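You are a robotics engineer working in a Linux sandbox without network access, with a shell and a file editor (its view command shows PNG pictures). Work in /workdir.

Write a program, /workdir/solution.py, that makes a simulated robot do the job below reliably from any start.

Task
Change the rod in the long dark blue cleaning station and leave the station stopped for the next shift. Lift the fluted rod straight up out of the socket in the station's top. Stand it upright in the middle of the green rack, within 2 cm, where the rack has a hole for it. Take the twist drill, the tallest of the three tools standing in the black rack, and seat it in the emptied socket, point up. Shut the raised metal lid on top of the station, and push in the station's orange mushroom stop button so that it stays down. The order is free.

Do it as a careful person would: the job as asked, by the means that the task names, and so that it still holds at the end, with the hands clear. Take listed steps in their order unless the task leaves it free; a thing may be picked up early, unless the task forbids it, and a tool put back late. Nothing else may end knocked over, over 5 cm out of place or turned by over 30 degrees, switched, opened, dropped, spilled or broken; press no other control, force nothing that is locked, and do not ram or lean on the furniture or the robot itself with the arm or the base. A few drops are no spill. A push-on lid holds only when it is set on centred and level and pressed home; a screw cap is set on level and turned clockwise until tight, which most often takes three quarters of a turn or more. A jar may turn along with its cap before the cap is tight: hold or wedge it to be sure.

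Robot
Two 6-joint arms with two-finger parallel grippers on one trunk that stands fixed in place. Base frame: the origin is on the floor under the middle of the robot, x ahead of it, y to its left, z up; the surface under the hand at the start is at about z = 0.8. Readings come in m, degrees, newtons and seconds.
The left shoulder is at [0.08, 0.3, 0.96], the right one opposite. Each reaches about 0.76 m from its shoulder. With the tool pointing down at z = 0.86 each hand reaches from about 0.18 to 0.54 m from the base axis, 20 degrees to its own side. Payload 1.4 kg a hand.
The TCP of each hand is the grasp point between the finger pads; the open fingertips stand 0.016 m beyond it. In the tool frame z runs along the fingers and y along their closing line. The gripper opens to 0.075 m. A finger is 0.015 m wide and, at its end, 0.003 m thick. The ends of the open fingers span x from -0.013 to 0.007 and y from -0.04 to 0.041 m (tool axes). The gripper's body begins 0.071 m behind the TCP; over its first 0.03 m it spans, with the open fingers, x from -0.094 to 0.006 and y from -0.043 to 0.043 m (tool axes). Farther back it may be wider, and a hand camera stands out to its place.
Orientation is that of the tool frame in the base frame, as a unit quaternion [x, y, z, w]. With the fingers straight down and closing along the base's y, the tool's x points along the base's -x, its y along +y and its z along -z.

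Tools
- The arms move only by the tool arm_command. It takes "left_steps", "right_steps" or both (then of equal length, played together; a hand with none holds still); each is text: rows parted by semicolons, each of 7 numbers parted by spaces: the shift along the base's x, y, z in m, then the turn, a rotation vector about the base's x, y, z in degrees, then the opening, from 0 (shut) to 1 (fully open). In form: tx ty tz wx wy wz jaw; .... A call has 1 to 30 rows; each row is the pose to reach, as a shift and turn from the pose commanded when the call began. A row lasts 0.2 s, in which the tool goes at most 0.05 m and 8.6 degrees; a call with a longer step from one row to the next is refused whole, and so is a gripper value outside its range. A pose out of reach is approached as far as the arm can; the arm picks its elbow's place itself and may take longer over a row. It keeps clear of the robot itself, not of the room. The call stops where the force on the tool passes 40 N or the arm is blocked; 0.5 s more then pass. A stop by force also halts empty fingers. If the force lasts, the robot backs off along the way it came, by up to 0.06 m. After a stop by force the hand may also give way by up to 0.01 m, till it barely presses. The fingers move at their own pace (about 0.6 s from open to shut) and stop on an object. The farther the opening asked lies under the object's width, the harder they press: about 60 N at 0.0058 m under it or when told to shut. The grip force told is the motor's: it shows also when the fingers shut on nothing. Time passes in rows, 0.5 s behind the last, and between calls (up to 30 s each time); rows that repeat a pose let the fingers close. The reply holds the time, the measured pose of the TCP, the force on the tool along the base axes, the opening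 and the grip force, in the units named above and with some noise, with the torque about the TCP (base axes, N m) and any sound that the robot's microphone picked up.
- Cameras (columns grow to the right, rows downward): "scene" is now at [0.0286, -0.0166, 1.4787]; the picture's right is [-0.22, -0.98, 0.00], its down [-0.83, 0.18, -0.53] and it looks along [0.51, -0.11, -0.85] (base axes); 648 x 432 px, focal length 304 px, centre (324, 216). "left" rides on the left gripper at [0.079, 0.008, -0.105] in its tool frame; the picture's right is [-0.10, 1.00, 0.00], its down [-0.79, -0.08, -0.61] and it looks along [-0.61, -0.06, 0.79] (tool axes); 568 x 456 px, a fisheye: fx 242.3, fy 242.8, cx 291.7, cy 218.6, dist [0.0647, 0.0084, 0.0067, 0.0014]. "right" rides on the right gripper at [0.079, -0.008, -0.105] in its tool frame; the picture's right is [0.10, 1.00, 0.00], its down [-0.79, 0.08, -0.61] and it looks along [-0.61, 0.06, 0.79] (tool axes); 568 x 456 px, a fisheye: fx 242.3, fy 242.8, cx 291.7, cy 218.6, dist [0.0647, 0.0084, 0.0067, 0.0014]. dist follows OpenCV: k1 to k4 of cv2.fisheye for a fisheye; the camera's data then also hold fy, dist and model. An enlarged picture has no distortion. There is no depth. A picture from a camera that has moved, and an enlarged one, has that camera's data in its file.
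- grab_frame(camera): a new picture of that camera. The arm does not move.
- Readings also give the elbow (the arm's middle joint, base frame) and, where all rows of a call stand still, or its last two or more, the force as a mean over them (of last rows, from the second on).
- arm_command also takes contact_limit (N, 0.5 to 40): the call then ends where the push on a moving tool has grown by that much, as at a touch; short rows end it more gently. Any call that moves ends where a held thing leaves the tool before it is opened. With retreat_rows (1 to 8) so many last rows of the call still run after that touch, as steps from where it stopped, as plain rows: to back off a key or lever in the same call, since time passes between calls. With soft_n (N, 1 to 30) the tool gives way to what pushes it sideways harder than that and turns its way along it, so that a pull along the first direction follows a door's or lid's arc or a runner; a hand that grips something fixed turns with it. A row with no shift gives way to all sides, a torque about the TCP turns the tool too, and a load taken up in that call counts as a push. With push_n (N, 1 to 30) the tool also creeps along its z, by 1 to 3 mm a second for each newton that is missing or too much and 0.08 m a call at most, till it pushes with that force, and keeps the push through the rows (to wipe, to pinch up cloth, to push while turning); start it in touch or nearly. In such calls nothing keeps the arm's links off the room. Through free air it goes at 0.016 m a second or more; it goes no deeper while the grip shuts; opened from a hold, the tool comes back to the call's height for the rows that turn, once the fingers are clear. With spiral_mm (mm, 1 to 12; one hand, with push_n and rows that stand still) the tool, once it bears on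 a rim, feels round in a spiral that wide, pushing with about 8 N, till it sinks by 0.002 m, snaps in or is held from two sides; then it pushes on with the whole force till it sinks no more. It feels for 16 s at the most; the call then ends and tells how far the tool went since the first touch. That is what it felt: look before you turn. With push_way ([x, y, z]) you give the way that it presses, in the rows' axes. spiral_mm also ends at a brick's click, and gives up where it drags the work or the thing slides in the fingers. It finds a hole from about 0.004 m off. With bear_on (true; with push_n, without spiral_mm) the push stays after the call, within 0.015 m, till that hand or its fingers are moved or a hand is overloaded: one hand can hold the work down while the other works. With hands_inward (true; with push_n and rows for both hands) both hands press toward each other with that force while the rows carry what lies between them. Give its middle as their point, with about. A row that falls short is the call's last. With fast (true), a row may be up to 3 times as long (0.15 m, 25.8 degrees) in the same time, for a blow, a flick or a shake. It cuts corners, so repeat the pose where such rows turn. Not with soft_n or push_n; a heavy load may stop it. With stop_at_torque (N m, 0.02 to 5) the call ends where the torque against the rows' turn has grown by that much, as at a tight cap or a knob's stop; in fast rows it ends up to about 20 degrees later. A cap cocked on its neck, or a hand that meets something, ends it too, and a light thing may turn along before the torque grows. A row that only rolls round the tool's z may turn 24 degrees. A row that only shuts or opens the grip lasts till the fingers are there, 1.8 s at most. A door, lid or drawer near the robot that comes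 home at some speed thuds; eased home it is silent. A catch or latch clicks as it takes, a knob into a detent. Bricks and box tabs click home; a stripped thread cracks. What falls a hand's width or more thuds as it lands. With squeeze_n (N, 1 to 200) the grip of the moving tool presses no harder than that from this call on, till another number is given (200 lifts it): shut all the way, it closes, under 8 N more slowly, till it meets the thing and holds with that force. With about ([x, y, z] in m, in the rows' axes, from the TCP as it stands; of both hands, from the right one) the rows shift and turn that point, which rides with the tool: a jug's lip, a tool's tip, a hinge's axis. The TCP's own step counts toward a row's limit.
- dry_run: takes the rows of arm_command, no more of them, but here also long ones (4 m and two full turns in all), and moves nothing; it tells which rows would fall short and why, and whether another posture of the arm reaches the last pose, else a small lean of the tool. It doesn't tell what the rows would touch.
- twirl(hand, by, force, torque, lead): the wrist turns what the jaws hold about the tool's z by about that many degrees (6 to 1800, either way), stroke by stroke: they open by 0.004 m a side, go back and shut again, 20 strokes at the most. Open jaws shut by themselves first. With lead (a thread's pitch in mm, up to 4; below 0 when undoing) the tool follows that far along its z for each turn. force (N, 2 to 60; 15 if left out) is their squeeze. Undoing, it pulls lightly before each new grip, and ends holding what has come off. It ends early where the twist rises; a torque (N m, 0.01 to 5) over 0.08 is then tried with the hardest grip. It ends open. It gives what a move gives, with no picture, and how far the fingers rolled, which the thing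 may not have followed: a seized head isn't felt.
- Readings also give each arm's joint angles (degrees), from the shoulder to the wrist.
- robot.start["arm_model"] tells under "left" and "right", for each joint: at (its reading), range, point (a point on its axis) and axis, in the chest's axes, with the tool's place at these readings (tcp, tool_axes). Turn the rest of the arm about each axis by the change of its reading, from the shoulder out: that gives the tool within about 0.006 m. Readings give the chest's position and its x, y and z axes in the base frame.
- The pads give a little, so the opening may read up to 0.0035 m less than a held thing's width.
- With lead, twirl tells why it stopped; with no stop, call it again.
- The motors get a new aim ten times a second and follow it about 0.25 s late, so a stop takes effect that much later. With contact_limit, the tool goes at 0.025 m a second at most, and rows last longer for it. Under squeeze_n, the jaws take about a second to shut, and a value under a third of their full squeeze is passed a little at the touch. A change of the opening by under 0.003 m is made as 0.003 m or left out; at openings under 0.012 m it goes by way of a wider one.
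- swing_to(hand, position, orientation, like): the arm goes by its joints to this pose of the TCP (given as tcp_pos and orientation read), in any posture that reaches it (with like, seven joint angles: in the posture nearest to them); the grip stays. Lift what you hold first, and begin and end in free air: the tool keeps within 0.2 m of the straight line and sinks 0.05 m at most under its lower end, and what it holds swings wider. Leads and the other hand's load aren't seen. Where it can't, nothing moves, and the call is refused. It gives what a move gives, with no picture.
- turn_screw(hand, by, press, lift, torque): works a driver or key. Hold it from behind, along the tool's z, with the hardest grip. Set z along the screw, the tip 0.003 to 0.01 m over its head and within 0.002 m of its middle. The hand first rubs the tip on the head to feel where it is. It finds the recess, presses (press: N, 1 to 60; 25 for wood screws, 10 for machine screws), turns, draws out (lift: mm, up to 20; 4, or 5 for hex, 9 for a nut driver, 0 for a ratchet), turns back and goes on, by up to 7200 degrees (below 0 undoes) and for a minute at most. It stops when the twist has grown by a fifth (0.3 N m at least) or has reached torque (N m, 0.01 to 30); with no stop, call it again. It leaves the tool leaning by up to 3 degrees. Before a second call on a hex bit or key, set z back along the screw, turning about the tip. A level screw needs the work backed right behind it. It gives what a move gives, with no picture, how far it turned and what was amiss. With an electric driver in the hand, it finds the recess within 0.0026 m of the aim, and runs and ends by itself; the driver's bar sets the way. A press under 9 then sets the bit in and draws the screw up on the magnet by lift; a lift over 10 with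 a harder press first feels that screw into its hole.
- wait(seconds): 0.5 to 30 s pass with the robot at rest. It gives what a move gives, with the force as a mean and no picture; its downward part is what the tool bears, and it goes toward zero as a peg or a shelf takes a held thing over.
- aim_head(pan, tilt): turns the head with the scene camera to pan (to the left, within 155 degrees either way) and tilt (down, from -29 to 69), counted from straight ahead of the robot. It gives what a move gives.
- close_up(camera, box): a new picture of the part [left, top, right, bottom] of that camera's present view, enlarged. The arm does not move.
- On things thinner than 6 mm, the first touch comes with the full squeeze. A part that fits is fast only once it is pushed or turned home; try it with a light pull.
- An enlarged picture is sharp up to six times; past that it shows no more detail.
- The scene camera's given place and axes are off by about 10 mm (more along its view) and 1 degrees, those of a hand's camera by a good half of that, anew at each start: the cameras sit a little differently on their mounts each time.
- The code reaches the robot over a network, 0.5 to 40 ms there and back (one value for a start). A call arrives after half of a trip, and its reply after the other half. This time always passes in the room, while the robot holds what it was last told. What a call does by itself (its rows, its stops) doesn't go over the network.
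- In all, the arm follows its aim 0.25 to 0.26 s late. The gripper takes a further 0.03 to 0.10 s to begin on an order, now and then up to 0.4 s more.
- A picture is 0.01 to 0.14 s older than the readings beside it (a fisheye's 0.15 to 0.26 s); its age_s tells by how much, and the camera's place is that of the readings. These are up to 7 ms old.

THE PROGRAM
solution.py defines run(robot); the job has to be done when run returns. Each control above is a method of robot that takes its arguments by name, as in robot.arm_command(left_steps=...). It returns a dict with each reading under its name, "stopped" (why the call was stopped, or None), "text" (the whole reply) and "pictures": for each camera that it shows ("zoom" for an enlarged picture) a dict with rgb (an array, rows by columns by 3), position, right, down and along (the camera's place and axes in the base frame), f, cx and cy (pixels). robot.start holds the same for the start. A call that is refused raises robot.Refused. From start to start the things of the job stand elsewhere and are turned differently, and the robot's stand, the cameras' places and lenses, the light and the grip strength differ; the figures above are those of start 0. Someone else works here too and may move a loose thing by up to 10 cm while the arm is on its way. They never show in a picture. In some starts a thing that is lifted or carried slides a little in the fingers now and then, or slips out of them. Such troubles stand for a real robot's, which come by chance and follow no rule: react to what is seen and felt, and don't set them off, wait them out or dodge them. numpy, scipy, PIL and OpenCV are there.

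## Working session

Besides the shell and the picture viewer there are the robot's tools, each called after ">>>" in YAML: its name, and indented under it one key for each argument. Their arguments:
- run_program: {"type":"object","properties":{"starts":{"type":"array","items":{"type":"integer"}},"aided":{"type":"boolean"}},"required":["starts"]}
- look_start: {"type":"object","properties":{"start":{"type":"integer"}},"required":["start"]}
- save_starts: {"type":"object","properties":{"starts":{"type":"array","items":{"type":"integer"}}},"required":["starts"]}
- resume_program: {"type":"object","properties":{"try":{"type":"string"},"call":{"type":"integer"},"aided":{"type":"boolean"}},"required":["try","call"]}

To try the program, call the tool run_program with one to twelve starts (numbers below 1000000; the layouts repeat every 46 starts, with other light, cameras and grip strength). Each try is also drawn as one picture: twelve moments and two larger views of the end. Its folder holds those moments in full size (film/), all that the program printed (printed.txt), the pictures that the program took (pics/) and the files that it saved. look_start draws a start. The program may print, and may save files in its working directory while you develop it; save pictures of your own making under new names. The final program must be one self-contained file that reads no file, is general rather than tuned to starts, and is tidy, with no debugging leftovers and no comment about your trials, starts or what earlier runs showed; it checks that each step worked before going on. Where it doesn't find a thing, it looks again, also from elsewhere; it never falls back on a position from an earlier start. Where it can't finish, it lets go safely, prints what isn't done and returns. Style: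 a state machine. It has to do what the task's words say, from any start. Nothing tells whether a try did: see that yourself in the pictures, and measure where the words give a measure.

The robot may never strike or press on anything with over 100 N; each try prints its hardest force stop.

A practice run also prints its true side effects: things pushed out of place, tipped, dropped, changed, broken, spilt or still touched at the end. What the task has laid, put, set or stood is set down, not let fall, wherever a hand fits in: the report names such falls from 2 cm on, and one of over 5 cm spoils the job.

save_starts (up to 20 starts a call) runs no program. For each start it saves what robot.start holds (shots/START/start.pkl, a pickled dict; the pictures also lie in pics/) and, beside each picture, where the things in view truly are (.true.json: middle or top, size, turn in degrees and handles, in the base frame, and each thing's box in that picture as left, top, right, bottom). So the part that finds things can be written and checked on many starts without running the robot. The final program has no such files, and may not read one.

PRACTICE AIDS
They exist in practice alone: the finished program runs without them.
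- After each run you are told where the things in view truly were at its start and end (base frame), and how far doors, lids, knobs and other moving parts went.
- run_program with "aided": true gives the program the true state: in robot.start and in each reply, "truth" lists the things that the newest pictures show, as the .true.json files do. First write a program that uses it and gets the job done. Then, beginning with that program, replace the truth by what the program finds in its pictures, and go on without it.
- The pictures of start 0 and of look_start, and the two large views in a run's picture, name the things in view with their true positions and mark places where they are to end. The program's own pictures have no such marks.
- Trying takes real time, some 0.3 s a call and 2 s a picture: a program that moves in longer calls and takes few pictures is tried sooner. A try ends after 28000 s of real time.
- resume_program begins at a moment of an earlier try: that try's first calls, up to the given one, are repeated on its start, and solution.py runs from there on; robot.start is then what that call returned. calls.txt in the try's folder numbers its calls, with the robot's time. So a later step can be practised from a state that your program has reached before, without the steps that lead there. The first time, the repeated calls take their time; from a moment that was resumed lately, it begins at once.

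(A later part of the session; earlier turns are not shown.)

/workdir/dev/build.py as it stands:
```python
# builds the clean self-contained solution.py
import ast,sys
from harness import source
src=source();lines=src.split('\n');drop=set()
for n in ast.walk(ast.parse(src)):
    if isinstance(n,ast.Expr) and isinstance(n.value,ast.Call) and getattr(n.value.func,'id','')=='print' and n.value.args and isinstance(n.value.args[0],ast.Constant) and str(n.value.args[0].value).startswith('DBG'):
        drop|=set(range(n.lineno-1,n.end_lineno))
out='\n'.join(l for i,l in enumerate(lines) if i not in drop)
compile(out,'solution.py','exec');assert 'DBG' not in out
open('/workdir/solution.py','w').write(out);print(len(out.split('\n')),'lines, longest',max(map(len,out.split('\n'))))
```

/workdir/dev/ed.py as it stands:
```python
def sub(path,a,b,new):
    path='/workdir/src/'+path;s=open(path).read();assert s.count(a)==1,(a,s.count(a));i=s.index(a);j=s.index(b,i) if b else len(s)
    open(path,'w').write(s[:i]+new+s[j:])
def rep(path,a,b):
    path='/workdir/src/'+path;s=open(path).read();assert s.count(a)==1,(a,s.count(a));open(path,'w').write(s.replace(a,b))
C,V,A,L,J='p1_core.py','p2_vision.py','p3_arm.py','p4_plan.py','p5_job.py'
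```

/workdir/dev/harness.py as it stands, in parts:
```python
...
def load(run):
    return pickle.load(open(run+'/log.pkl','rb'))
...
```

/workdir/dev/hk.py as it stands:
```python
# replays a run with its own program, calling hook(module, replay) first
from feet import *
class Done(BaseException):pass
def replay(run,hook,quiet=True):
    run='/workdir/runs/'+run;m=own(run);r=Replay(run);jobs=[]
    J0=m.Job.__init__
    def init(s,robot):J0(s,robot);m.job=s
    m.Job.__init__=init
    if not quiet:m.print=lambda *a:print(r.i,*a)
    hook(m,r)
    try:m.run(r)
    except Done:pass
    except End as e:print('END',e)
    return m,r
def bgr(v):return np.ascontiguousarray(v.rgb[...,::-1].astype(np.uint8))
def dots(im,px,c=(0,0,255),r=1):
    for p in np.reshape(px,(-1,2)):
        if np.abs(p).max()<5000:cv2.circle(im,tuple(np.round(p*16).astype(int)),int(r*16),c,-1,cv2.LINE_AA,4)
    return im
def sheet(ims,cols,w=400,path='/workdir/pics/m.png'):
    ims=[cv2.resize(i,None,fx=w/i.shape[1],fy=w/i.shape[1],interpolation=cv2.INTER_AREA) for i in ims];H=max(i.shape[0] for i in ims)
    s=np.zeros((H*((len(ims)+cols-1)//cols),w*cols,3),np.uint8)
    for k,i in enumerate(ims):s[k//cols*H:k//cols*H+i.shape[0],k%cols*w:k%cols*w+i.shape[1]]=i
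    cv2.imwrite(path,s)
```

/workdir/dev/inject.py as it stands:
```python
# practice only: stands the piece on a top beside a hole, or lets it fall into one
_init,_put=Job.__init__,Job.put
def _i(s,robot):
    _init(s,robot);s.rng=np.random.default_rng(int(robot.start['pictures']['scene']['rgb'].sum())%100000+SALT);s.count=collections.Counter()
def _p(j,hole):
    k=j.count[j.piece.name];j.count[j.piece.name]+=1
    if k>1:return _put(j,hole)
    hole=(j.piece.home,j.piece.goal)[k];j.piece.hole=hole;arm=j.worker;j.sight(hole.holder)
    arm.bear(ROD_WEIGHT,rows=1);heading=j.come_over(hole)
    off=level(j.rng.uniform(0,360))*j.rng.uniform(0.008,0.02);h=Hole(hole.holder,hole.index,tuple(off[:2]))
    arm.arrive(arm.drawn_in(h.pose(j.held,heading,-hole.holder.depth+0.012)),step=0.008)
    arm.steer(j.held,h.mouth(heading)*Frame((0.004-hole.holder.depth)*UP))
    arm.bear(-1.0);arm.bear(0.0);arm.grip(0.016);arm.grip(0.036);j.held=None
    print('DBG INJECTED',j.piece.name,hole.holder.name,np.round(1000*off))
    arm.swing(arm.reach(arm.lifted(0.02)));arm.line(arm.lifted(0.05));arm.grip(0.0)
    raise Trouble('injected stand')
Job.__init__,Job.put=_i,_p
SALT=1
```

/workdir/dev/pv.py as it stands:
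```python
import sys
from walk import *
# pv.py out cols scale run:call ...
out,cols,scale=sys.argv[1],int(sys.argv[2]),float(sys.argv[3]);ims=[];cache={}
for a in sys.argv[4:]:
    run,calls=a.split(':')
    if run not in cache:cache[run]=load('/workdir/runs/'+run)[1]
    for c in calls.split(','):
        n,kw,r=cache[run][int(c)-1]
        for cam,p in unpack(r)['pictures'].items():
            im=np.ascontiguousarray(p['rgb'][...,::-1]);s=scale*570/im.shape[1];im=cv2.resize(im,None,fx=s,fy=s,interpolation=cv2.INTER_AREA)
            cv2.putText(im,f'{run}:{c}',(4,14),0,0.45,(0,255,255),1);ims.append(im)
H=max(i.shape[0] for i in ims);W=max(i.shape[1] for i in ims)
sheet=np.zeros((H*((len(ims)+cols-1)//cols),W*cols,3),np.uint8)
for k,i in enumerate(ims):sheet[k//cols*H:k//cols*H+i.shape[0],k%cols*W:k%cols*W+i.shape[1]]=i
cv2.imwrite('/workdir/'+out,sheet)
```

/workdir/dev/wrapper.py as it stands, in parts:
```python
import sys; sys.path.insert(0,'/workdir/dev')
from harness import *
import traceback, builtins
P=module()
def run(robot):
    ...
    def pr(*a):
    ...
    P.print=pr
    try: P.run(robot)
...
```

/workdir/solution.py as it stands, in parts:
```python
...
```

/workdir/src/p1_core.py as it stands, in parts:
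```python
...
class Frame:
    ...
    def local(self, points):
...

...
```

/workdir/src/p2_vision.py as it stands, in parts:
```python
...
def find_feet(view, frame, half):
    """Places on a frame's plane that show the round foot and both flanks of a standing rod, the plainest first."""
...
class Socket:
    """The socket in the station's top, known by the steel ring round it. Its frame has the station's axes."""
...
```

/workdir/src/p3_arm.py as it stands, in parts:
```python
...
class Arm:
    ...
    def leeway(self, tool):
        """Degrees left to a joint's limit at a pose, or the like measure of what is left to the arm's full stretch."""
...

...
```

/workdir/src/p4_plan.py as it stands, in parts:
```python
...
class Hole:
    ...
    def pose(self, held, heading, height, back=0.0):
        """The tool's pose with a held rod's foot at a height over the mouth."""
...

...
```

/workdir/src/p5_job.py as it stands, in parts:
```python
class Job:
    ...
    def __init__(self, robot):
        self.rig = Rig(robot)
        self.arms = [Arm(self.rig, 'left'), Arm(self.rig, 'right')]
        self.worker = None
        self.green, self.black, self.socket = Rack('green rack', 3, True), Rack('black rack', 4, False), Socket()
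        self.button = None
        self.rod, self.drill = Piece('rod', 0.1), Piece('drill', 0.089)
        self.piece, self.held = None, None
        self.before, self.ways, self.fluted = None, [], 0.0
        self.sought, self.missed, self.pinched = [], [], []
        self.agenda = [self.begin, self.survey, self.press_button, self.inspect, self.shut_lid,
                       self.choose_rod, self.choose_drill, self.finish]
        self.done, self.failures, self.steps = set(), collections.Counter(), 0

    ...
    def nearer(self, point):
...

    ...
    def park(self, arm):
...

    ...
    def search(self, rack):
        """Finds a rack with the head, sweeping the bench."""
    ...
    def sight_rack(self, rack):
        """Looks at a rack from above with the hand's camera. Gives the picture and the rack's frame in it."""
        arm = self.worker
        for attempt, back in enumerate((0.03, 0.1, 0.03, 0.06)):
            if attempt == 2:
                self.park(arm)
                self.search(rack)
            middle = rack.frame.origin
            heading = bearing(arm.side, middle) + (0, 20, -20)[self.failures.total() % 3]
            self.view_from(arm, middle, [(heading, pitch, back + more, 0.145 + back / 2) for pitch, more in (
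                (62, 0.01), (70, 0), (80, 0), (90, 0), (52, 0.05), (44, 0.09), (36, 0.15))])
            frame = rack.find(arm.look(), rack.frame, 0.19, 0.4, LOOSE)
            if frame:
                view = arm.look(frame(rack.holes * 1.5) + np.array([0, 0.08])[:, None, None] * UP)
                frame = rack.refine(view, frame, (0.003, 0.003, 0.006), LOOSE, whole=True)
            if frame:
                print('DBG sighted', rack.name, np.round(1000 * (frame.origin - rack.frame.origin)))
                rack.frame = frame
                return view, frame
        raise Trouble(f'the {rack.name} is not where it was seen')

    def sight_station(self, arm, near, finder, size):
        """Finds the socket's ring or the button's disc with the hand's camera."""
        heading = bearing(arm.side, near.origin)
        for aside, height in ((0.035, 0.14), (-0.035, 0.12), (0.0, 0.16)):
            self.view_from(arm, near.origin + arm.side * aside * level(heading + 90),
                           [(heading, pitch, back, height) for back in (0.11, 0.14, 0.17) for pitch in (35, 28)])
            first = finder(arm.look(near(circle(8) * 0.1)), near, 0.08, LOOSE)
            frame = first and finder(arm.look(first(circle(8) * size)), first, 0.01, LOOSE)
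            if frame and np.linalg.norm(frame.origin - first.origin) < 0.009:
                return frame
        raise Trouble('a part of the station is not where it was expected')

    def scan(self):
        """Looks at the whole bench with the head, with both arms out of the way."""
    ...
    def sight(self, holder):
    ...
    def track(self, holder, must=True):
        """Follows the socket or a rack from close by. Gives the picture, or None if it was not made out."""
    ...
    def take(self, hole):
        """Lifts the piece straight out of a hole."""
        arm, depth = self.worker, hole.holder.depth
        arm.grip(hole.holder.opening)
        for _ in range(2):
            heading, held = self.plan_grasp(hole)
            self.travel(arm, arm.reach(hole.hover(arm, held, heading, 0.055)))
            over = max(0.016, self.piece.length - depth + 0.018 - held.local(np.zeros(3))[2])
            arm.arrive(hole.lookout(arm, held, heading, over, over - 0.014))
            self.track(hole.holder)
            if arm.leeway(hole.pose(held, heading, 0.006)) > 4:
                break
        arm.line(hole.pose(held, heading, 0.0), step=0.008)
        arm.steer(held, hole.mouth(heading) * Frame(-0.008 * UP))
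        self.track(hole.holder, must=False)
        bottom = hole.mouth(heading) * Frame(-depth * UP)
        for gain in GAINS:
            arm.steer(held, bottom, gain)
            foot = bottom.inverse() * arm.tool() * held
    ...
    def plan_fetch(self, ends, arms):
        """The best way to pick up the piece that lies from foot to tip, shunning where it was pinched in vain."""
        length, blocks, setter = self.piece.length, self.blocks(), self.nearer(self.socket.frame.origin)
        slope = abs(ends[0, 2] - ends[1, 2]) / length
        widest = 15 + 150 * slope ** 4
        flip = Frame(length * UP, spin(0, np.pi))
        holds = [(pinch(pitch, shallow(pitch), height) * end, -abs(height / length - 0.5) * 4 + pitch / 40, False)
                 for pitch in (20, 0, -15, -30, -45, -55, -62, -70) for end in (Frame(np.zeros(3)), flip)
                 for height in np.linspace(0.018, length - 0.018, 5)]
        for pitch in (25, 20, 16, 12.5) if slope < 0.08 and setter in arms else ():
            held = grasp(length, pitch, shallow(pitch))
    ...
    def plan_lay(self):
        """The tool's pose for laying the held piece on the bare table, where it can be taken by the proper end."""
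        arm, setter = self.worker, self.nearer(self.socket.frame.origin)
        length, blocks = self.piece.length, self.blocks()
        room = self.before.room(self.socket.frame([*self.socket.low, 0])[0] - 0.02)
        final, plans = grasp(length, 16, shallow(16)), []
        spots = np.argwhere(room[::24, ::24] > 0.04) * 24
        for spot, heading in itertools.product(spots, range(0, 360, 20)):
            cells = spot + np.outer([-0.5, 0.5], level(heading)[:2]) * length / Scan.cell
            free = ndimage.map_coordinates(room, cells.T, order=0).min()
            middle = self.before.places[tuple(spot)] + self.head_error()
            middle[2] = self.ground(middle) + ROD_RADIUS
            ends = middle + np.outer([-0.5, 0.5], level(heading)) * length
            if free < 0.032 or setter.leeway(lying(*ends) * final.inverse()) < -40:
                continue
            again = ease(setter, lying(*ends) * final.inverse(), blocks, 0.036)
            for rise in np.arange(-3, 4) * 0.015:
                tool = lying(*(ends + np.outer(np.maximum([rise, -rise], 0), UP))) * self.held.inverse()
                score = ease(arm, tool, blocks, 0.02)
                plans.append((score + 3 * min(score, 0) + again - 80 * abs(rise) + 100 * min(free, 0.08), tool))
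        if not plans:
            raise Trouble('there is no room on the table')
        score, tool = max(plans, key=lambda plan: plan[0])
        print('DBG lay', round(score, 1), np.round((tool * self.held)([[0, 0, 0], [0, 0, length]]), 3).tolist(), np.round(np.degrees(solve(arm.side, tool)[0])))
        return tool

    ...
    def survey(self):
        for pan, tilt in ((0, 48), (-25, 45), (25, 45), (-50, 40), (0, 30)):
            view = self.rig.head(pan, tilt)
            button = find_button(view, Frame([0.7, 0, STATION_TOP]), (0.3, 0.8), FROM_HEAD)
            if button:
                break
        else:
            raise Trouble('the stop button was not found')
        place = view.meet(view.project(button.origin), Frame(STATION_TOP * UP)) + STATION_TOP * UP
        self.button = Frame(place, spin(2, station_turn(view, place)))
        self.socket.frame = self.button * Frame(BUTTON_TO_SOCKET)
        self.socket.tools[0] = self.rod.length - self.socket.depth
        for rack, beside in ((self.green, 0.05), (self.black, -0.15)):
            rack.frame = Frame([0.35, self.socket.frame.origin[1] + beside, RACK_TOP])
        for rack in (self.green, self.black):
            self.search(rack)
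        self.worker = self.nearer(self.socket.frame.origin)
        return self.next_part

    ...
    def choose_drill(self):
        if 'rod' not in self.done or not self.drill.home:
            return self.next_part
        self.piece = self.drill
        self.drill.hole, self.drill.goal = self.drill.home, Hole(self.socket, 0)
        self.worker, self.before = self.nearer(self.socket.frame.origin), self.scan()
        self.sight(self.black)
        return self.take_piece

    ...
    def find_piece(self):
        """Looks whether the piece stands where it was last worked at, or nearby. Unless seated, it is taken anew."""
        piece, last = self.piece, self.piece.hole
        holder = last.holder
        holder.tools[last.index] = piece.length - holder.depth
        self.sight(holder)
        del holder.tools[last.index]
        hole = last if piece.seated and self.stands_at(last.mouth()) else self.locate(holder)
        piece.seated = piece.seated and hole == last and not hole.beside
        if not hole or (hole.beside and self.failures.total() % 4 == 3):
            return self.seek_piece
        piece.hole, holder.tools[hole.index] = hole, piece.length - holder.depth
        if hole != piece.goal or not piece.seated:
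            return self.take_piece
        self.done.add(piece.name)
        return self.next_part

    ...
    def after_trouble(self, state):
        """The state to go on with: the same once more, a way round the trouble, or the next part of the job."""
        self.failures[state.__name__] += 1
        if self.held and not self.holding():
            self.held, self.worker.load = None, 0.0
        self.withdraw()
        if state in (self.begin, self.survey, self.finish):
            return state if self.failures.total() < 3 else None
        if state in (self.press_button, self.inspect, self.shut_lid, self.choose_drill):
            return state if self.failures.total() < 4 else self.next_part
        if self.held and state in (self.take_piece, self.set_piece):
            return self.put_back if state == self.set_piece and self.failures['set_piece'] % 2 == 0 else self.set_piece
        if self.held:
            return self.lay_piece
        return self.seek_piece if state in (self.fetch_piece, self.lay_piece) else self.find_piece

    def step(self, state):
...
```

```bash
cd /workdir/dev; cp -r ../src ../old/src_ctx11; grep -n "nearer" ../src/*.py; python3 - <<'EOF'
from ed import *
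rep(J,"        self.worker = None\n","        self.setter, self.worker = None, None\n")
rep(J,"""            self.search(rack)
        self.worker = self.nearer(self.socket.frame.origin)
""","""            self.search(rack)
        self.setter = self.worker = self.nearer(self.socket.frame.origin)
""")
rep(J,"""length, blocks, setter = self.piece.length, self.blocks(), self.nearer(self.socket.frame.origin)""","""length, blocks, setter = self.piece.length, self.blocks(), self.setter""")
rep(J,"""        arm, setter = self.worker, self.nearer(self.socket.frame.origin)
        length, blocks = self.piece.length, self.blocks()
""","""        arm, setter, length, blocks = self.worker, self.setter, self.piece.length, self.blocks()
""")
rep(J,"self.worker, self.before = self.nearer(self.socket.frame.origin), self.scan()","self.worker, self.before = self.setter, self.scan()")
rep(J,"""        self.worker = self.nearer(self.socket.frame.origin)
        scan, error""","""        self.worker = self.setter
        scan, error""")
rep(J,"""        for aside, height in ((0.035, 0.14), (-0.035, 0.12), (0.0, 0.16)):""","""        for aside, height in np.roll([(0.035, 0.14), (-0.035, 0.12), (0.0, 0.16)], -self.failures.total(), 0):""")
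rep(J,"""            self.track(hole.holder)
            if arm.leeway(hole.pose(held, heading, 0.006)) > 4:""","""            self.track(hole.holder, must=not hole.beside)
            if arm.leeway(hole.pose(held, heading, 0.006)) > 4:""")
rep(J,"""        holder = last.holder
        holder.tools[last.index] = piece.length - holder.depth
        self.sight(holder)
        del holder.tools[last.index]
""","""        holder = last.holder
        holder.tools[last.index] = piece.length - holder.depth
        try:
            if self.worker is not self.setter:
                self.park(self.worker)
                self.worker = self.setter
            self.sight(holder)
        finally:
            del holder.tools[last.index]
""")
rep(J,"        if not hole or (hole.beside and self.failures.total() % 4 == 3):\n","        if not hole:\n")
rep(J,"""        self.failures[state.__name__] += 1
""","""        self.failures[state.__name__] += 1
        times = self.failures[state.__name__]
""")
rep(J,"""state == self.set_piece and self.failures['set_piece'] % 2 == 0 else""","""state == self.set_piece and times % 2 == 0 else""")
rep(J,"""        return self.seek_piece if state in (self.fetch_piece, self.lay_piece) else self.find_piece
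""","""        if state == self.fetch_piece:
            return self.find_piece if times % 3 == 1 and not self.missed else self.seek_piece
        in_doubt = state == self.find_piece or (state == self.take_piece and self.piece.hole.beside)
        return self.seek_piece if state == self.lay_piece or (in_doubt and times % 3 == 0) else self.find_piece
""")
EOF
grep -n "nearer" ../src/*.py; python3 - <<'EOF'
import json,glob
ys=[]
for f in sorted(glob.glob('/workdir/shots/*/pics/*scene*.true.json'))[:3]:
    print(f,str(json.load(open(f)))[:600])
EOF
```

```text
../src/p3_arm.py:186:        """Brings a held frame nearer to the goal's place and, as far as the arm allows, its up to the goal's."""
../src/p3_arm.py:213:        """A pose brought so much nearer to the shoulder as the arm's length asks."""
../src/p5_job.py:20:    def nearer(self, point):
../src/p5_job.py:403:        length, blocks, setter = self.piece.length, self.blocks(), self.nearer(self.socket.frame.origin)
../src/p5_job.py:452:        arm, setter = self.worker, self.nearer(self.socket.frame.origin)
../src/p5_job.py:522:        self.worker = self.nearer(self.socket.frame.origin)
../src/p5_job.py:526:        arm = self.nearer(self.button.origin)
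../src/p5_job.py:619:        self.worker, self.before = self.nearer(self.socket.frame.origin), self.scan()
../src/p5_job.py:661:        self.worker = self.nearer(self.socket.frame.origin)
../src/p3_arm.py:186:        """Brings a held frame nearer to the goal's place and, as far as the arm allows, its up to the goal's."""
../src/p3_arm.py:213:        """A pose brought so much nearer to the shoulder as the arm's length asks."""
../src/p5_job.py:20:    def nearer(self, point):
../src/p5_job.py:521:        self.setter = self.worker = self.nearer(self.socket.frame.origin)
../src/p5_job.py:525:        arm = self.nearer(self.button.origin)
/workdir/shots/0/pics/000_scene.true.json {'time_s': 0.0, 'things': [{'name': 'fluted ball-nose rod', 'centre': [0.742, 0.061, 0.906], 'size': [0.01, 0.01, 0.1], 'yaw': 0.0, 'tilt': 0, 'foot_top_z': [0.856, 0.956], 'box': [235, 96, 245, 122]}, {'name': 'finished rod rack', 'centre': [0.242, 0.174, 0.817], 'size': [0.116, 0.116, 0.034], 'yaw': -6.0, 'tilt': 0, 'foot_top_z': [0.8, 0.834], 'box': [183, 275, 244, 339]}, {'name': 'carbide drill', 'centre': [0.337, -0.119, 0.852], 'size': [0.01, 0.01, 0.089], 'yaw': 141.0, 'tilt': 0, 'foot_top_z': [0.808, 0.897], 'box': [335, 224, 340, 240]}, {'name': 'station rod socket', 'top': [0.742, 0.
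/workdir/shots/1/pics/000_scene.true.json {'time_s': 0.0, 'things': [{'name': 'fluted ball-nose rod', 'centre': [0.742, 0.061, 0.906], 'size': [0.01, 0.01, 0.1], 'yaw': 0.0, 'tilt': 0, 'foot_top_z': [0.856, 0.956], 'box': [306, 105, 310, 127]}, {'name': 'finished rod rack', 'centre': [0.28, 0.128, 0.817], 'size': [0.116, 0.116, 0.034], 'yaw': 49.0, 'tilt': 0, 'foot_top_z': [0.8, 0.834], 'box': [246, 228, 306, 287]}, {'name': 'carbide drill', 'centre': [0.366, -0.119, 0.852], 'size': [0.01, 0.01, 0.089], 'yaw': 141.0, 'tilt': 0, 'foot_top_z': [0.808, 0.897], 'box': [363, 216, 370, 230]}, {'name': 'station rod socket', 'top': [0.742, 0.
/workdir/shots/10/pics/000_scene.true.json {'time_s': 0.0, 'things': [{'name': 'fluted ball-nose rod', 'centre': [0.742, 0.261, 0.906], 'size': [0.01, 0.01, 0.1], 'yaw': 0.0, 'tilt': 0, 'foot_top_z': [0.856, 0.956], 'box': [214, 163, 225, 186]}, {'name': 'finished rod rack', 'centre': [0.406, 0.266, 0.817], 'size': [0.116, 0.116, 0.034], 'yaw': 179.0, 'tilt': 0, 'foot_top_z': [0.8, 0.834], 'box': [173, 269, 233, 320]}, {'name': 'carbide drill', 'centre': [0.332, 0.081, 0.852], 'size': [0.01, 0.01, 0.089], 'yaw': 141.0, 'tilt': 0, 'foot_top_z': [0.808, 0.897], 'box': [272, 301, 280, 317]}, {'name': 'station rod socket', 'top': [0.742, 0
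```

```bash
cd /workdir/dev; python3 build.py && python3 lint.py; cp wrapper.py ../solution.py; ls inject.py
```

```text
1931 lines, longest 120
never used run
never used __call__
never used __mul__
attrs never read []
methods never read []
[(1918, "print(f'{state.__name__}: {trouble}')"), (1930, "print(f'Not done: {left}.')")]
inject.py
```

>>> run_program:
  starts: [16,2,29,38,7,44]
  aided: true

```text
start 16: the program ran to its end; ended at 650 s after 500 calls; force stops 0; side effects: none; picture: runs/043_start16/film.png
truly, at the start (base frame, m): fluted ball-nose rod middle [0.742, 0.061, 0.906], turned 0.0 degrees; finished rod rack middle [0.26, 0.119, 0.817], turned -156.0 degrees; carbide drill middle [0.362, -0.119, 0.852], turned 141.0 degrees; station rod socket top [0.742, 0.061, 0.856], turned 0.0 degrees; demagnetiser lid middle [0.764, 0.01, 0.946], turned to 105.0 degrees (shut 0.0, open 105.0); station emergency stop middle [0.696, -0.337, 0.899], slid to 0.0 (shut 0.0, open 0.006); thick end mill middle [0.447, 0.348, 0.81], turned -90.0 degrees; red rod tray middle [0.447, 0.36, 0.808], turned 0.0 degrees; green rod tray middle [0.447, 0.22, 0.808], turned 0.0 degrees; grey rod tray middle [0.535, -0.32, 0.808], turned 0.0 degrees; carbide rod blank middle [0.535, -0.358, 0.809], turned -90.0 degrees; short end mill middle [0.4, -0.119, 0.844], turned -125.0 degrees; incoming rod rack middle [0.362, -0.1, 0.817], turned 0.0 degrees; short end mill middle [0.324, -0.081, 0.844], turned 47.0 degrees; short end mill middle [0.21, 0.138, 0.844], turned -156.0 degrees
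truly, at the end (base frame, m): fluted ball-nose rod middle [0.259, 0.119, 0.858], turned -68.0 degrees; finished rod rack middle [0.26, 0.119, 0.817], turned -156.0 degrees; carbide drill middle [0.742, 0.061, 0.901], turned -172.0 degrees; station rod socket top [0.742, 0.061, 0.856], turned 0.0 degrees; demagnetiser lid middle [0.764, -0.073, 0.874], turned to -0.0 degrees (shut 0.0, open 105.0); station emergency stop middle [0.696, -0.337, 0.893], slid to 0.006 (shut 0.0, open 0.006)
truly, parts that move: demagnetiser lid turns from 0 (shut) to 105 (open) degrees: 105 at the start, -0 to 105 on the way, -0 at the end; station emergency stop slides from 0 (shut) to 6 (open) mm: 0 at the start, 0 to 6 on the way, 6 at the end; station power selector turns from 0 (shut) to 60 (open) degrees: 60 at the start, 60 to 60 on the way, 60 at the end; gauge lifting lever slides from 0 (shut) to 22 (open) mm: -0 at the start, -0 to -0 on the way, -0 at the end; blow button slides from 0 (shut) to 4 (open) mm: -0 at the start, -0 to -0 on the way, -0 at the end; stop button slides from 0 (shut) to 4 (open) mm: -0 at the start, -0 to -0 on the way, -0 at the end; demag button slides from 0 (shut) to 4 (open) mm: -0 at the start, -0 to -0 on the way, -0 at the end; reset button slides from 0 (shut) to 4 (open) mm: -0 at the start, -0 to -0 on the way, -0 at the end
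set_piece: injected stand
set_piece: injected stand
set_piece: injected stand
set_piece: injected stand

start 2: the program ran to its end; ended at 611 s after 452 calls; force stops 0; side effects: none; picture: runs/043_start2/film.png
truly, at the start (base frame, m): fluted ball-nose rod middle [0.742, 0.061, 0.906], turned 0.0 degrees; finished rod rack middle [0.308, 0.12, 0.817], turned 165.0 degrees; carbide drill middle [0.408, -0.119, 0.852], turned 141.0 degrees; station rod socket top [0.742, 0.061, 0.856], turned 0.0 degrees; demagnetiser lid middle [0.764, 0.01, 0.946], turned to 105.0 degrees (shut 0.0, open 105.0); station emergency stop middle [0.696, -0.337, 0.899], slid to 0.0 (shut 0.0, open 0.006); thick end mill middle [0.493, 0.348, 0.81], turned -90.0 degrees; red rod tray middle [0.493, 0.36, 0.808], turned 0.0 degrees; green rod tray middle [0.493, 0.22, 0.808], turned 0.0 degrees; grey rod tray middle [0.535, -0.32, 0.808], turned 0.0 degrees; carbide rod blank middle [0.535, -0.358, 0.809], turned -90.0 degrees; short end mill middle [0.281, 0.167, 0.844], turned 165.0 degrees; short end mill middle [0.446, -0.119, 0.844], turned -125.0 degrees; incoming rod rack middle [0.408, -0.1, 0.817], turned 0.0 degrees; short end mill middle [0.37, -0.081, 0.844], turned 47.0 degrees
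truly, at the end (base frame, m): fluted ball-nose rod middle [0.308, 0.121, 0.858], turned 175.0 degrees; finished rod rack middle [0.308, 0.12, 0.817], turned 165.0 degrees; carbide drill middle [0.742, 0.061, 0.901], turned 155.0 degrees; station rod socket top [0.742, 0.061, 0.856], turned 0.0 degrees; demagnetiser lid middle [0.764, -0.073, 0.874], turned to -0.0 degrees (shut 0.0, open 105.0); station emergency stop middle [0.696, -0.337, 0.893], slid to 0.006 (shut 0.0, open 0.006)
truly, parts that move: demagnetiser lid turns from 0 (shut) to 105 (open) degrees: 105 at the start, -0 to 105 on the way, -0 at the end; station emergency stop slides from 0 (shut) to 6 (open) mm: 0 at the start, 0 to 6 on the way, 6 at the end; station power selector turns from 0 (shut) to 60 (open) degrees: 60 at the start, 60 to 60 on the way, 60 at the end; gauge lifting lever slides from 0 (shut) to 22 (open) mm: -0 at the start, -0 to -0 on the way, -0 at the end; blow button slides from 0 (shut) to 4 (open) mm: -0 at the start, -0 to -0 on the way, -0 at the end; stop button slides from 0 (shut) to 4 (open) mm: -0 at the start, -0 to -0 on the way, -0 at the end; demag button slides from 0 (shut) to 4 (open) mm: -0 at the start, -0 to -0 on the way, -0 at the end; reset button slides from 0 (shut) to 4 (open) mm: -0 at the start, -0 to -0 on the way, -0 at the end
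set_piece: injected stand
set_piece: injected stand
set_piece: injected stand
set_piece: injected stand

start 29: the program ran to its end; ended at 607 s after 440 calls; force stops 0; side effects: none; picture: runs/043_start29/film.png
truly, at the start (base frame, m): fluted ball-nose rod middle [0.792, 0.311, 0.906], turned 0.0 degrees; finished rod rack middle [0.285, 0.329, 0.817], turned 85.0 degrees; carbide drill middle [0.336, 0.131, 0.852], turned 141.0 degrees; station rod socket top [0.792, 0.311, 0.856], turned 0.0 degrees; demagnetiser lid middle [0.814, 0.26, 0.946], turned to 105.0 degrees (shut 0.0, open 105.0); station emergency stop middle [0.746, -0.087, 0.899], slid to 0.0 (shut 0.0, open 0.006); short end mill middle [0.326, 0.364, 0.844], turned 85.0 degrees; short end mill middle [0.298, 0.169, 0.844], turned 47.0 degrees; short end mill middle [0.374, 0.131, 0.844], turned -125.0 degrees; incoming rod rack middle [0.336, 0.15, 0.817], turned 0.0 degrees; green rod tray middle [0.421, 0.47, 0.808], turned 0.0 degrees; carbide rod blank middle [0.585, -0.108, 0.809], turned -90.0 degrees; thick end mill middle [0.421, 0.598, 0.81], turned -90.0 degrees; grey rod tray middle [0.585, -0.07, 0.808], turned 0.0 degrees; red rod tray middle [0.421, 0.61, 0.808], turned 0.0 degrees; tube cap middle [0.55, -0.615, 0.901], turned 0.0 degrees
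truly, at the end (base frame, m): fluted ball-nose rod middle [0.284, 0.329, 0.858], turned -41.0 degrees; finished rod rack middle [0.285, 0.329, 0.817], turned 85.0 degrees; carbide drill middle [0.792, 0.311, 0.901], turned -122.0 degrees; station rod socket top [0.792, 0.311, 0.856], turned 0.0 degrees; demagnetiser lid middle [0.814, 0.177, 0.874], turned to -0.0 degrees (shut 0.0, open 105.0); station emergency stop middle [0.746, -0.087, 0.893], slid to 0.006 (shut 0.0, open 0.006); short end mill middle [0.326, 0.364, 0.844], turned 85.0 degrees
truly, parts that move: demagnetiser lid turns from 0 (shut) to 105 (open) degrees: 105 at the start, -0 to 105 on the way, -0 at the end; station emergency stop slides from 0 (shut) to 6 (open) mm: 0 at the start, 0 to 6 on the way, 6 at the end; gauge lifting lever slides from 0 (shut) to 22 (open) mm: -0 at the start, -0 to -0 on the way, -0 at the end; station power selector turns from 0 (shut) to 60 (open) degrees: 60 at the start, 60 to 60 on the way, 60 at the end; blow button slides from 0 (shut) to 4 (open) mm: -0 at the start, -0 to -0 on the way, -0 at the end; stop button slides from 0 (shut) to 4 (open) mm: -0 at the start, -0 to -0 on the way, -0 at the end; demag button slides from 0 (shut) to 4 (open) mm: -0 at the start, -0 to -0 on the way, -0 at the end; reset button slides from 0 (shut) to 4 (open) mm: -0 at the start, -0 to -0 on the way, -0 at the end
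press_button: the stop button did not stay down
set_piece: injected stand
set_piece: injected stand
set_piece: injected stand
set_piece: injected stand

start 38: the program ran to its end; ended at 949 s after 641 calls; force stops 2, the hardest at 40 N; side effects: none; picture: runs/043_start38/film.png
truly, at the start (base frame, m): fluted ball-nose rod middle [0.742, 0.061, 0.906], turned 0.0 degrees; finished rod rack middle [0.328, 0.173, 0.817], turned 35.0 degrees; carbide drill middle [0.418, -0.119, 0.852], turned 141.0 degrees; station rod socket top [0.742, 0.061, 0.856], turned 0.0 degrees; demagnetiser lid middle [0.764, 0.01, 0.946], turned to 105.0 degrees (shut 0.0, open 105.0); station emergency stop middle [0.696, -0.337, 0.899], slid to 0.0 (shut 0.0, open 0.006); thick end mill middle [0.503, 0.348, 0.81], turned -90.0 degrees; red rod tray middle [0.503, 0.36, 0.808], turned 0.0 degrees; short end mill middle [0.381, 0.164, 0.844], turned 35.0 degrees; green rod tray middle [0.503, 0.22, 0.808], turned 0.0 degrees; grey rod tray middle [0.535, -0.32, 0.808], turned 0.0 degrees; carbide rod blank middle [0.535, -0.358, 0.809], turned -90.0 degrees; short end mill middle [0.456, -0.119, 0.844], turned -125.0 degrees; incoming rod rack middle [0.418, -0.1, 0.817], turned 0.0 degrees; short end mill middle [0.38, -0.081, 0.844], turned 47.0 degrees
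truly, at the end (base frame, m): fluted ball-nose rod middle [0.339, 0.164, 0.858], turned -100.0 degrees; finished rod rack middle [0.339, 0.164, 0.817], turned 33.0 degrees; carbide drill middle [0.743, 0.061, 0.901], turned -142.0 degrees; station rod socket top [0.742, 0.061, 0.856], turned 0.0 degrees; demagnetiser lid middle [0.764, -0.073, 0.874], turned to -0.0 degrees (shut 0.0, open 105.0); station emergency stop middle [0.696, -0.337, 0.893], slid to 0.006 (shut 0.0, open 0.006)
truly, parts that move: demagnetiser lid turns from 0 (shut) to 105 (open) degrees: 105 at the start, -0 to 105 on the way, -0 at the end; station emergency stop slides from 0 (shut) to 6 (open) mm: 0 at the start, 0 to 6 on the way, 6 at the end; station power selector turns from 0 (shut) to 60 (open) degrees: 60 at the start, 60 to 60 on the way, 60 at the end; gauge lifting lever slides from 0 (shut) to 22 (open) mm: -0 at the start, -0 to -0 on the way, -0 at the end; stop button slides from 0 (shut) to 4 (open) mm: -0 at the start, -0 to -0 on the way, -0 at the end; blow button slides from 0 (shut) to 4 (open) mm: -0 at the start, -0 to -0 on the way, -0 at the end; demag button slides from 0 (shut) to 4 (open) mm: -0 at the start, -0 to -0 on the way, -0 at the end; reset button slides from 0 (shut) to 4 (open) mm: -0 at the start, -0 to -0 on the way, -0 at the end
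set_piece: injected stand
set_piece: injected stand
set_piece: injected stand
fetch_piece: the fingers missed the drill
set_piece: injected stand
fetch_piece: the fingers missed the drill

start 7: the program ran to its end; ended at 601 s after 439 calls; force stops 0; side effects: none; picture: runs/043_start7/film.png
truly, at the start (base frame, m): fluted ball-nose rod middle [0.742, 0.061, 0.906], turned 0.0 degrees; finished rod rack middle [0.254, 0.073, 0.817], turned 105.0 degrees; carbide drill middle [0.271, -0.119, 0.852], turned 141.0 degrees; station rod socket top [0.742, 0.061, 0.856], turned 0.0 degrees; demagnetiser lid middle [0.764, 0.01, 0.946], turned to 105.0 degrees (shut 0.0, open 105.0); station emergency stop middle [0.696, -0.337, 0.899], slid to 0.0 (shut 0.0, open 0.006); thick end mill middle [0.356, 0.348, 0.81], turned -90.0 degrees; red rod tray middle [0.356, 0.36, 0.808], turned 0.0 degrees; green rod tray middle [0.356, 0.22, 0.808], turned 0.0 degrees; grey rod tray middle [0.535, -0.32, 0.808], turned 0.0 degrees; carbide rod blank middle [0.535, -0.358, 0.809], turned -90.0 degrees; short end mill middle [0.309, -0.119, 0.844], turned -125.0 degrees; short end mill middle [0.281, 0.119, 0.844], turned 105.0 degrees; incoming rod rack middle [0.271, -0.1, 0.817], turned 0.0 degrees; short end mill middle [0.233, -0.081, 0.844], turned 47.0 degrees
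truly, at the end (base frame, m): fluted ball-nose rod middle [0.739, 0.073, 0.924], turned 0.0 degrees; finished rod rack middle [0.254, 0.073, 0.817], turned 105.0 degrees; carbide drill middle [0.271, -0.119, 0.852], turned 141.0 degrees; station rod socket top [0.742, 0.061, 0.856], turned 0.0 degrees; demagnetiser lid middle [0.764, -0.073, 0.874], turned to -0.0 degrees (shut 0.0, open 105.0); station emergency stop middle [0.696, -0.337, 0.893], slid to 0.006 (shut 0.0, open 0.006)
truly, parts that move: demagnetiser lid turns from 0 (shut) to 105 (open) degrees: 105 at the start, -0 to 105 on the way, -0 at the end; station emergency stop slides from 0 (shut) to 6 (open) mm: 0 at the start, 0 to 6 on the way, 6 at the end; station power selector turns from 0 (shut) to 60 (open) degrees: 60 at the start, 60 to 60 on the way, 60 at the end; gauge lifting lever slides from 0 (shut) to 22 (open) mm: -0 at the start, -0 to -0 on the way, -0 at the end; blow button slides from 0 (shut) to 4 (open) mm: -0 at the start, -0 to -0 on the way, -0 at the end; stop button slides from 0 (shut) to 4 (open) mm: -0 at the start, -0 to -0 on the way, -0 at the end; demag button slides from 0 (shut) to 4 (open) mm: -0 at the start, -0 to -0 on the way, -0 at the end; reset button slides from 0 (shut) to 4 (open) mm: -0 at the start, -0 to -0 on the way, -0 at the end
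set_piece: injected stand
find_piece: a part of the station is not where it was expected
find_piece: a part of the station is not where it was expected
find_piece: a part of the station is not where it was expected
fetch_piece: the rod was not made out where it lies
fetch_piece: the rod was not made out where it lies
fetch_piece: the rod was not made out where it lies
fetch_piece: the rod lies out of reach
fetch_piece: the left arm cannot reach [0.325 0.071 0.898]
fetch_piece: the rod was not made out where it lies
fetch_piece: the rod lies out of reach
find_piece: a part of the station is not where it was expected
find_piece: a part of the station is not where it was expected
find_piece: a part of the station is not where it was expected
fetch_piece: the rod was not made out where it lies
fetch_piece: the rod was not made out where it lies
fetch_piece: the left arm cannot reach [0.325 0.071 0.898]
find_piece: a part of the station is not where it was expected
find_piece: a part of the station is not where it was expected
find_piece: a part of the station is not where it was expected
fetch_piece: the rod was not made out where it lies
Not done: the rod is not in the green rack.
Not done: the drill is not in the socket.

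start 44: the program ran to its end; ended at 555 s after 418 calls; force stops 0; side effects: none; picture: runs/043_start44/film.png
truly, at the start (base frame, m): fluted ball-nose rod middle [0.742, 0.311, 0.906], turned 0.0 degrees; finished rod rack middle [0.438, 0.323, 0.817], turned -115.0 degrees; carbide drill middle [0.376, 0.131, 0.852], turned 141.0 degrees; station rod socket top [0.742, 0.311, 0.856], turned 0.0 degrees; demagnetiser lid middle [0.764, 0.26, 0.946], turned to 105.0 degrees (shut 0.0, open 105.0); station emergency stop middle [0.696, -0.087, 0.899], slid to 0.0 (shut 0.0, open 0.006); short end mill middle [0.388, 0.305, 0.844], turned -115.0 degrees; short end mill middle [0.338, 0.169, 0.844], turned 47.0 degrees; incoming rod rack middle [0.376, 0.15, 0.817], turned 0.0 degrees; short end mill middle [0.414, 0.131, 0.844], turned -125.0 degrees; green rod tray middle [0.461, 0.47, 0.808], turned 0.0 degrees; carbide rod blank middle [0.535, -0.108, 0.809], turned -90.0 degrees; grey rod tray middle [0.535, -0.07, 0.808], turned 0.0 degrees; thick end mill middle [0.461, 0.598, 0.81], turned -90.0 degrees; red rod tray middle [0.461, 0.61, 0.808], turned 0.0 degrees; tube cap middle [0.5, -0.615, 0.901], turned 0.0 degrees
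truly, at the end (base frame, m): fluted ball-nose rod middle [0.437, 0.323, 0.858], turned -74.0 degrees; finished rod rack middle [0.438, 0.323, 0.817], turned -115.0 degrees; carbide drill middle [0.742, 0.311, 0.901], turned 140.0 degrees; station rod socket top [0.742, 0.311, 0.856], turned 0.0 degrees; demagnetiser lid middle [0.764, 0.177, 0.874], turned to -0.0 degrees (shut 0.0, open 105.0); station emergency stop middle [0.696, -0.087, 0.893], slid to 0.006 (shut 0.0, open 0.006)
truly, parts that move: demagnetiser lid turns from 0 (shut) to 105 (open) degrees: 105 at the start, -0 to 105 on the way, -0 at the end; station emergency stop slides from 0 (shut) to 6 (open) mm: 0 at the start, 0 to 6 on the way, 6 at the end; gauge lifting lever slides from 0 (shut) to 22 (open) mm: -0 at the start, -0 to -0 on the way, -0 at the end; station power selector turns from 0 (shut) to 60 (open) degrees: 60 at the start, 60 to 60 on the way, 60 at the end; blow button slides from 0 (shut) to 4 (open) mm: -0 at the start, -0 to -0 on the way, -0 at the end; stop button slides from 0 (shut) to 4 (open) mm: -0 at the start, -0 to -0 on the way, -0 at the end; demag button slides from 0 (shut) to 4 (open) mm: -0 at the start, -0 to -0 on the way, -0 at the end; reset button slides from 0 (shut) to 4 (open) mm: -0 at the start, -0 to -0 on the way, -0 at the end
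set_piece: injected stand
set_piece: injected stand
set_piece: injected stand
set_piece: injected stand
```

```bash
cd /workdir/dev; grep -E "DBG round|find_piece" ../runs/043_start7/dbg.txt | awk '$1>=125 && $1<=175' | cut -c1-70 | sed 's/DBG round 0.01255//' | tr '\n' ';'; python3 pv.py pics/m.png 3 0.7 043_start7:131,132,135,136,139,140; sed -n 129,142p ../runs/043_start7/calls.txt | tr '\n' ';'; grep -n "def fit_disc" -A 22 ../src/p2_vision.py;  awk '$1>=20 && $1<=60' ../runs/043_start29/dbg.txt | grep -E "cap|force|press"
```

```text
125 DBG state find_piece;128  0.67 [ 52.1 -12.4 -26.5];128  0.4 [-51.7  22.8  21.1];128  0.39 [-31.2  20.4  18.5];129  0.54 [ 4.8 -1.5 -3.3];129  0.18 [ 51.7  -2.2 -30.5];132  0.65 [ 61.  -25.1 -39.7];132  0.36 [-42.1  22.3  19.9];132  0.32 [-28.7  23.9  21.4];133  0.6 [ 4.  -3.1 -4.8];136  0.75 [ 77.2 -46.6 -53.9];136  0.36 [-16.7  18.5  13.3];136  0.43 [-34.1  21.8  15.8];137  0.46 [ 5.3 -5.2 -5.7];137 find_piece: a part of the station is not where it was expected;137 DBG state find_piece;140  0.71 [ 60.5 -25.4 -40.2];140  0.33 [ 25.1 -20.5 -15.8];140  0.39 [-39.   20.7  17.6];141  0.53 [ 3.1 -2.8 -4.1];144  0.61 [ 50.8 -30.  -35.5];144  0.38 [-21.8  23.6  17. ];144  0.43 [-44.6  29.3  21.4];145  0.58 [ 31.7 -16.4 -26.2];145  0.31 [ 23.1  -6.2 -15.1];148  0.65 [ 48.2 -10.9 -24.8];148  0.4 [-55.9  21.6  21. ];148  0.38 [-140.    56.8   57.1];149  0.6 [-1.5 -0.5  1.8];149  0.24 [ 35.4  -0.2 -21. ];149 find_piece: a part of the station is not where it was expected;149 DBG state find_piece;152  0.72 [ 79.8 -49.2 -55.6];152  0.33 [-17.6  19.4  13.8];152  0.44 [-42.   28.5  20.7];153  0.54 [ 0.5 -2.8 -1.6];156  0.65 [ 50.  -11.6 -25.7];156  0.39 [-146.6   59.    59.2];156  0.4 [-46.   18.3  17.6];157  0.53 [ 4.3 -2.2 -3.1];157  0.19 [ 41.9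  -0.3 -24.1];160  0.65 [ 61.3 -25.6 -40.4];160  0.32 [-27.7  23.5  20.7];160  0.4 [-46.9  27.4  24.2];161  0.57 [ 3.6 -3.  -4.6];161 find_piece: a part of the station is not where it was expected;129 193.0 s close_up;130 194.7 s arm_command;131 195.7 s wait;132 195.7 s close_up;133 195.9 s close_up;134 197.7 s arm_command;135 198.7 s wait;136 198.7 s close_up;137 198.9 s close_up;138 200.9 s arm_command;139 201.9 s wait;140 201.9 s close_up;141 202.1 s close_up;142 203.9 s arm_command;120:def fit_disc(view, near, radius, contrast, reach, spread):
121-    """Fits a thin disc, which cannot be seen to turn about its axis. Gives its frame and the share of its rim seen."""
122-    def outline(eye):
123-        spokes = circle(72)
124-        return spokes * radius - RING_WALL * np.outer(spokes @ eye > 0, UP), np.cross(UP, spokes)
125-
126-    frame, seen = fit_outline(view, near, outline, contrast, reach, np.r_[spread[:5], 1e-4])
127-    print('DBG round', radius, round(seen.mean(), 2), np.round(1000 * near.local(frame.origin), 1))
128-    return frame, seen.mean()
129-
130-
131-def first_edges(pictures, plain):
132-    """Rows and columns of the edges, common to most pictures, that the rows meet after so many plain cells."""
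133-    change = ndimage.gaussian_filter(pictures, (0, 4, 2.5, 0), order=(0, 0, 1, 0))
134-    strength = np.median(np.linalg.norm(change, axis=-1), 0)
135-    earlier = np.roll(ndimage.maximum_filter1d(strength, plain), plain // 2 + 8, axis=1)
136-    return np.nonzero((strength == ndimage.maximum_filter1d(strength, 9))
137-                      & (strength > 1.2) & (earlier < np.maximum(1.2, strength / 4)))
138-
139-
140-class Silhouette:
141-    """The outline of a mirroring rod that stands near a frame's z axis, on the plane there that faces the camera."""
142-
30 DBG state press_button
43 DBG cap before 0.035200000000000065 20
46 DBG force 6 [] [0.0051 0.0016 0.0396]
49 DBG cap after None
50 press_button: the stop button did not stay down
50 DBG state press_button
58 DBG cap before 0.025800000000000038 20
60 DBG force 7 ['heard: click'] [0.0045 0.0025 0.0365]
```

View /workdir/pics/m.png

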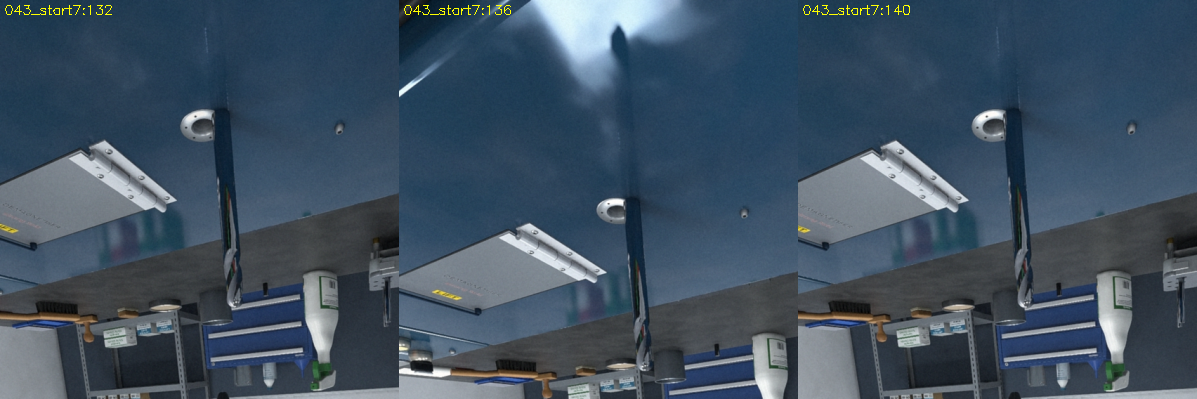

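```bash
cd /workdir/dev; grep -n "LOOSE =\|TIGHT =\|FROM_HEAD =" ../src/*.py; cat > d7.py <<'EOF'
from hk import *
def hook(m,r):
    f=m.Socket.find
    def ff(s,view,near,half,spread):
        out=f(s,view,near,half,spread)
        if r.i>int(sys.argv[2]) and half<0.02:
            res=[]
            for reach in ((0.004, 0.007, 0.003), (0.014, 0.012, 0.012), (0.028, 0.02, 0.028)):
                fr,share=s.fit(view,s.frame,reach,m.TIGHT)
                res.append((round(float(share),2),np.round(1000*s.frame.local(fr.origin)).tolist()))
                if share>0.5:
                    feet=m.find_feet(view,fr,0.03)[:2];res.append(np.round(1000*feet[:,:2]).tolist());break
            print(r.i,out is not None,res)
        if r.i>int(sys.argv[3]):raise Done
        return out
    m.Socket.find=ff
replay(sys.argv[1],hook)
EOF
python3 d7.py 043_start7 124 162; python3 d7.py 042_start2 130 166;  python3 d7.py 042_start16 126 132
```

```text
../src/p2_vision.py:22:LOOSE = np.array([0.03, 0.03, 0.03, 0.1, 0.1, 0.3])
../src/p2_vision.py:23:FROM_HEAD = np.array([0.1, 0.1, 0.01, 0.01, 0.01, 0.3])
../src/p2_vision.py:24:TIGHT = np.array([0.002, 0.004, 0.002, 0.02, 0.004, 0.02])
129 False [(0.68, [-3.0, 2.0, 0.0]), [[-4.0, 12.0], [13.0, 9.0]]]
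133 False [(0.67, [1.0, 5.0, 0.0]), [[-4.0, 13.0], [3.0, 10.0]]]
137 False [(0.62, [1.0, 6.0, -1.0]), [[-4.0, 13.0], [6.0, 8.0]]]
141 False [(0.65, [-1.0, 2.0, 1.0]), [[-4.0, 13.0], [3.0, 10.0]]]
145 False [(0.61, [1.0, 6.0, -1.0]), [[-4.0, 13.0], [3.0, 9.0]]]
149 False [(0.69, [-1.0, 3.0, 0.0]), [[-4.0, 12.0], [14.0, 9.0]]]
153 False [(0.6, [1.0, 5.0, -2.0]), [[-4.0, 13.0], [3.0, 9.0]]]
157 False [(0.71, [-1.0, 4.0, 0.0]), [[-4.0, 12.0], [9.0, 10.0]]]
161 False [(0.65, [-0.0, 5.0, 1.0]), [[-4.0, 13.0], [4.0, 10.0]]]
136 False [(0.64, [0.0, 6.0, -0.0]), [[-7.0, 15.0], [3.0, 10.0]]]
140 True [(0.69, [-1.0, 2.0, 0.0]), [[-6.0, 14.0], [0.0, 13.0]]]
144 False [(0.68, [1.0, 5.0, -1.0]), [[-6.0, 15.0], [7.0, 10.0]]]
148 False [(0.64, [1.0, 5.0, -0.0]), [[-6.0, 15.0], [3.0, 10.0]]]
152 False [(0.71, [-0.0, 2.0, -0.0]), [[-7.0, 15.0], [8.0, 11.0]]]
156 False [(0.69, [1.0, 5.0, 0.0]), [[-6.0, 15.0], [7.0, 10.0]]]
160 False [(0.64, [0.0, 6.0, -2.0]), [[-6.0, 15.0], [3.0, 10.0]]]
164 True [(0.71, [-0.0, 2.0, -0.0]), [[-7.0, 15.0], [3.0, 12.0]]]
130 True [(0.67, [3.0, 4.0, -1.0]), [[-14.0, 19.0], [-2.0, 14.0]]]
```

```bash
cd /workdir/dev; python3 - <<'EOF'
from ed import *
rep(J,"""        holder = last.holder
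        holder.tools[last.index] = piece.length - holder.depth
        try:
            if self.worker is not self.setter:
                self.park(self.worker)
                self.worker = self.setter
            self.sight(holder)
        finally:
            del holder.tools[last.index]
""","""        holder = last.holder
        holder.tools[last.index] = piece.length - holder.depth
        if self.worker is not self.setter:
            self.park(self.worker)
            self.worker = self.setter
        try:
            self.sight(holder)
        except Trouble:
            self.track(holder)
        finally:
            del holder.tools[last.index]
""")
EOF
sed -n '/def find_piece/,/def seek_piece/p' ../src/p5_job.py;  awk '$1>=30 && $1<=62' ../runs/043_start29/dbg.txt | cut -c1-100; python3 pv.py pics/m.png 4 0.6 043_start29:43,49,58,63
```

```text
    def find_piece(self):
        """Looks whether the piece stands where it was last worked at, or nearby. Unless seated, it is taken anew."""
        piece, last = self.piece, self.piece.hole
        holder = last.holder
        holder.tools[last.index] = piece.length - holder.depth
        if self.worker is not self.setter:
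            self.park(self.worker)
            self.worker = self.setter
        try:
            self.sight(holder)
        except Trouble:
            self.track(holder)
        finally:
            del holder.tools[last.index]
        hole = last if piece.seated and self.stands_at(last.mouth()) else self.locate(holder)
        piece.seated = piece.seated and hole == last and not hole.beside
        if not hole:
            return self.seek_piece
        piece.hole, holder.tools[hole.index] = hole, piece.length - holder.depth
        if hole != piece.goal or not piece.seated:
            return self.take_piece
        self.done.add(piece.name)
        return self.next_part

    def seek_piece(self):
30 DBG holes [16 16 10 16 16  5 16 16 16  8 16 16] [-1.9 -0.9  5.9]
30 DBG state next_part
30 DBG state press_button
36 DBG round 0.036 0.56 [ 18.8   6.3 -12. ]
37 DBG round 0.036 0.82 [-10.2  -4.8   7.4]
40 DBG round 0.036 0.83 [14.1  1.6 -7.8]
41 DBG round 0.036 0.83 [ 1.9  1.2 -0.4]
43 DBG cap before 0.035200000000000065 20
46 DBG force 6 [] [0.0051 0.0016 0.0396]
49 DBG cap after None
50 press_button: the stop button did not stay down
50 DBG state press_button
55 DBG round 0.036 0.83 [ 2.4 -1.6 -0.3]
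56 DBG round 0.036 0.83 [ 2.4  1.2 -0.6]
58 DBG cap before 0.025800000000000038 20
60 DBG force 7 ['heard: click'] [0.0045 0.0025 0.0365]
```

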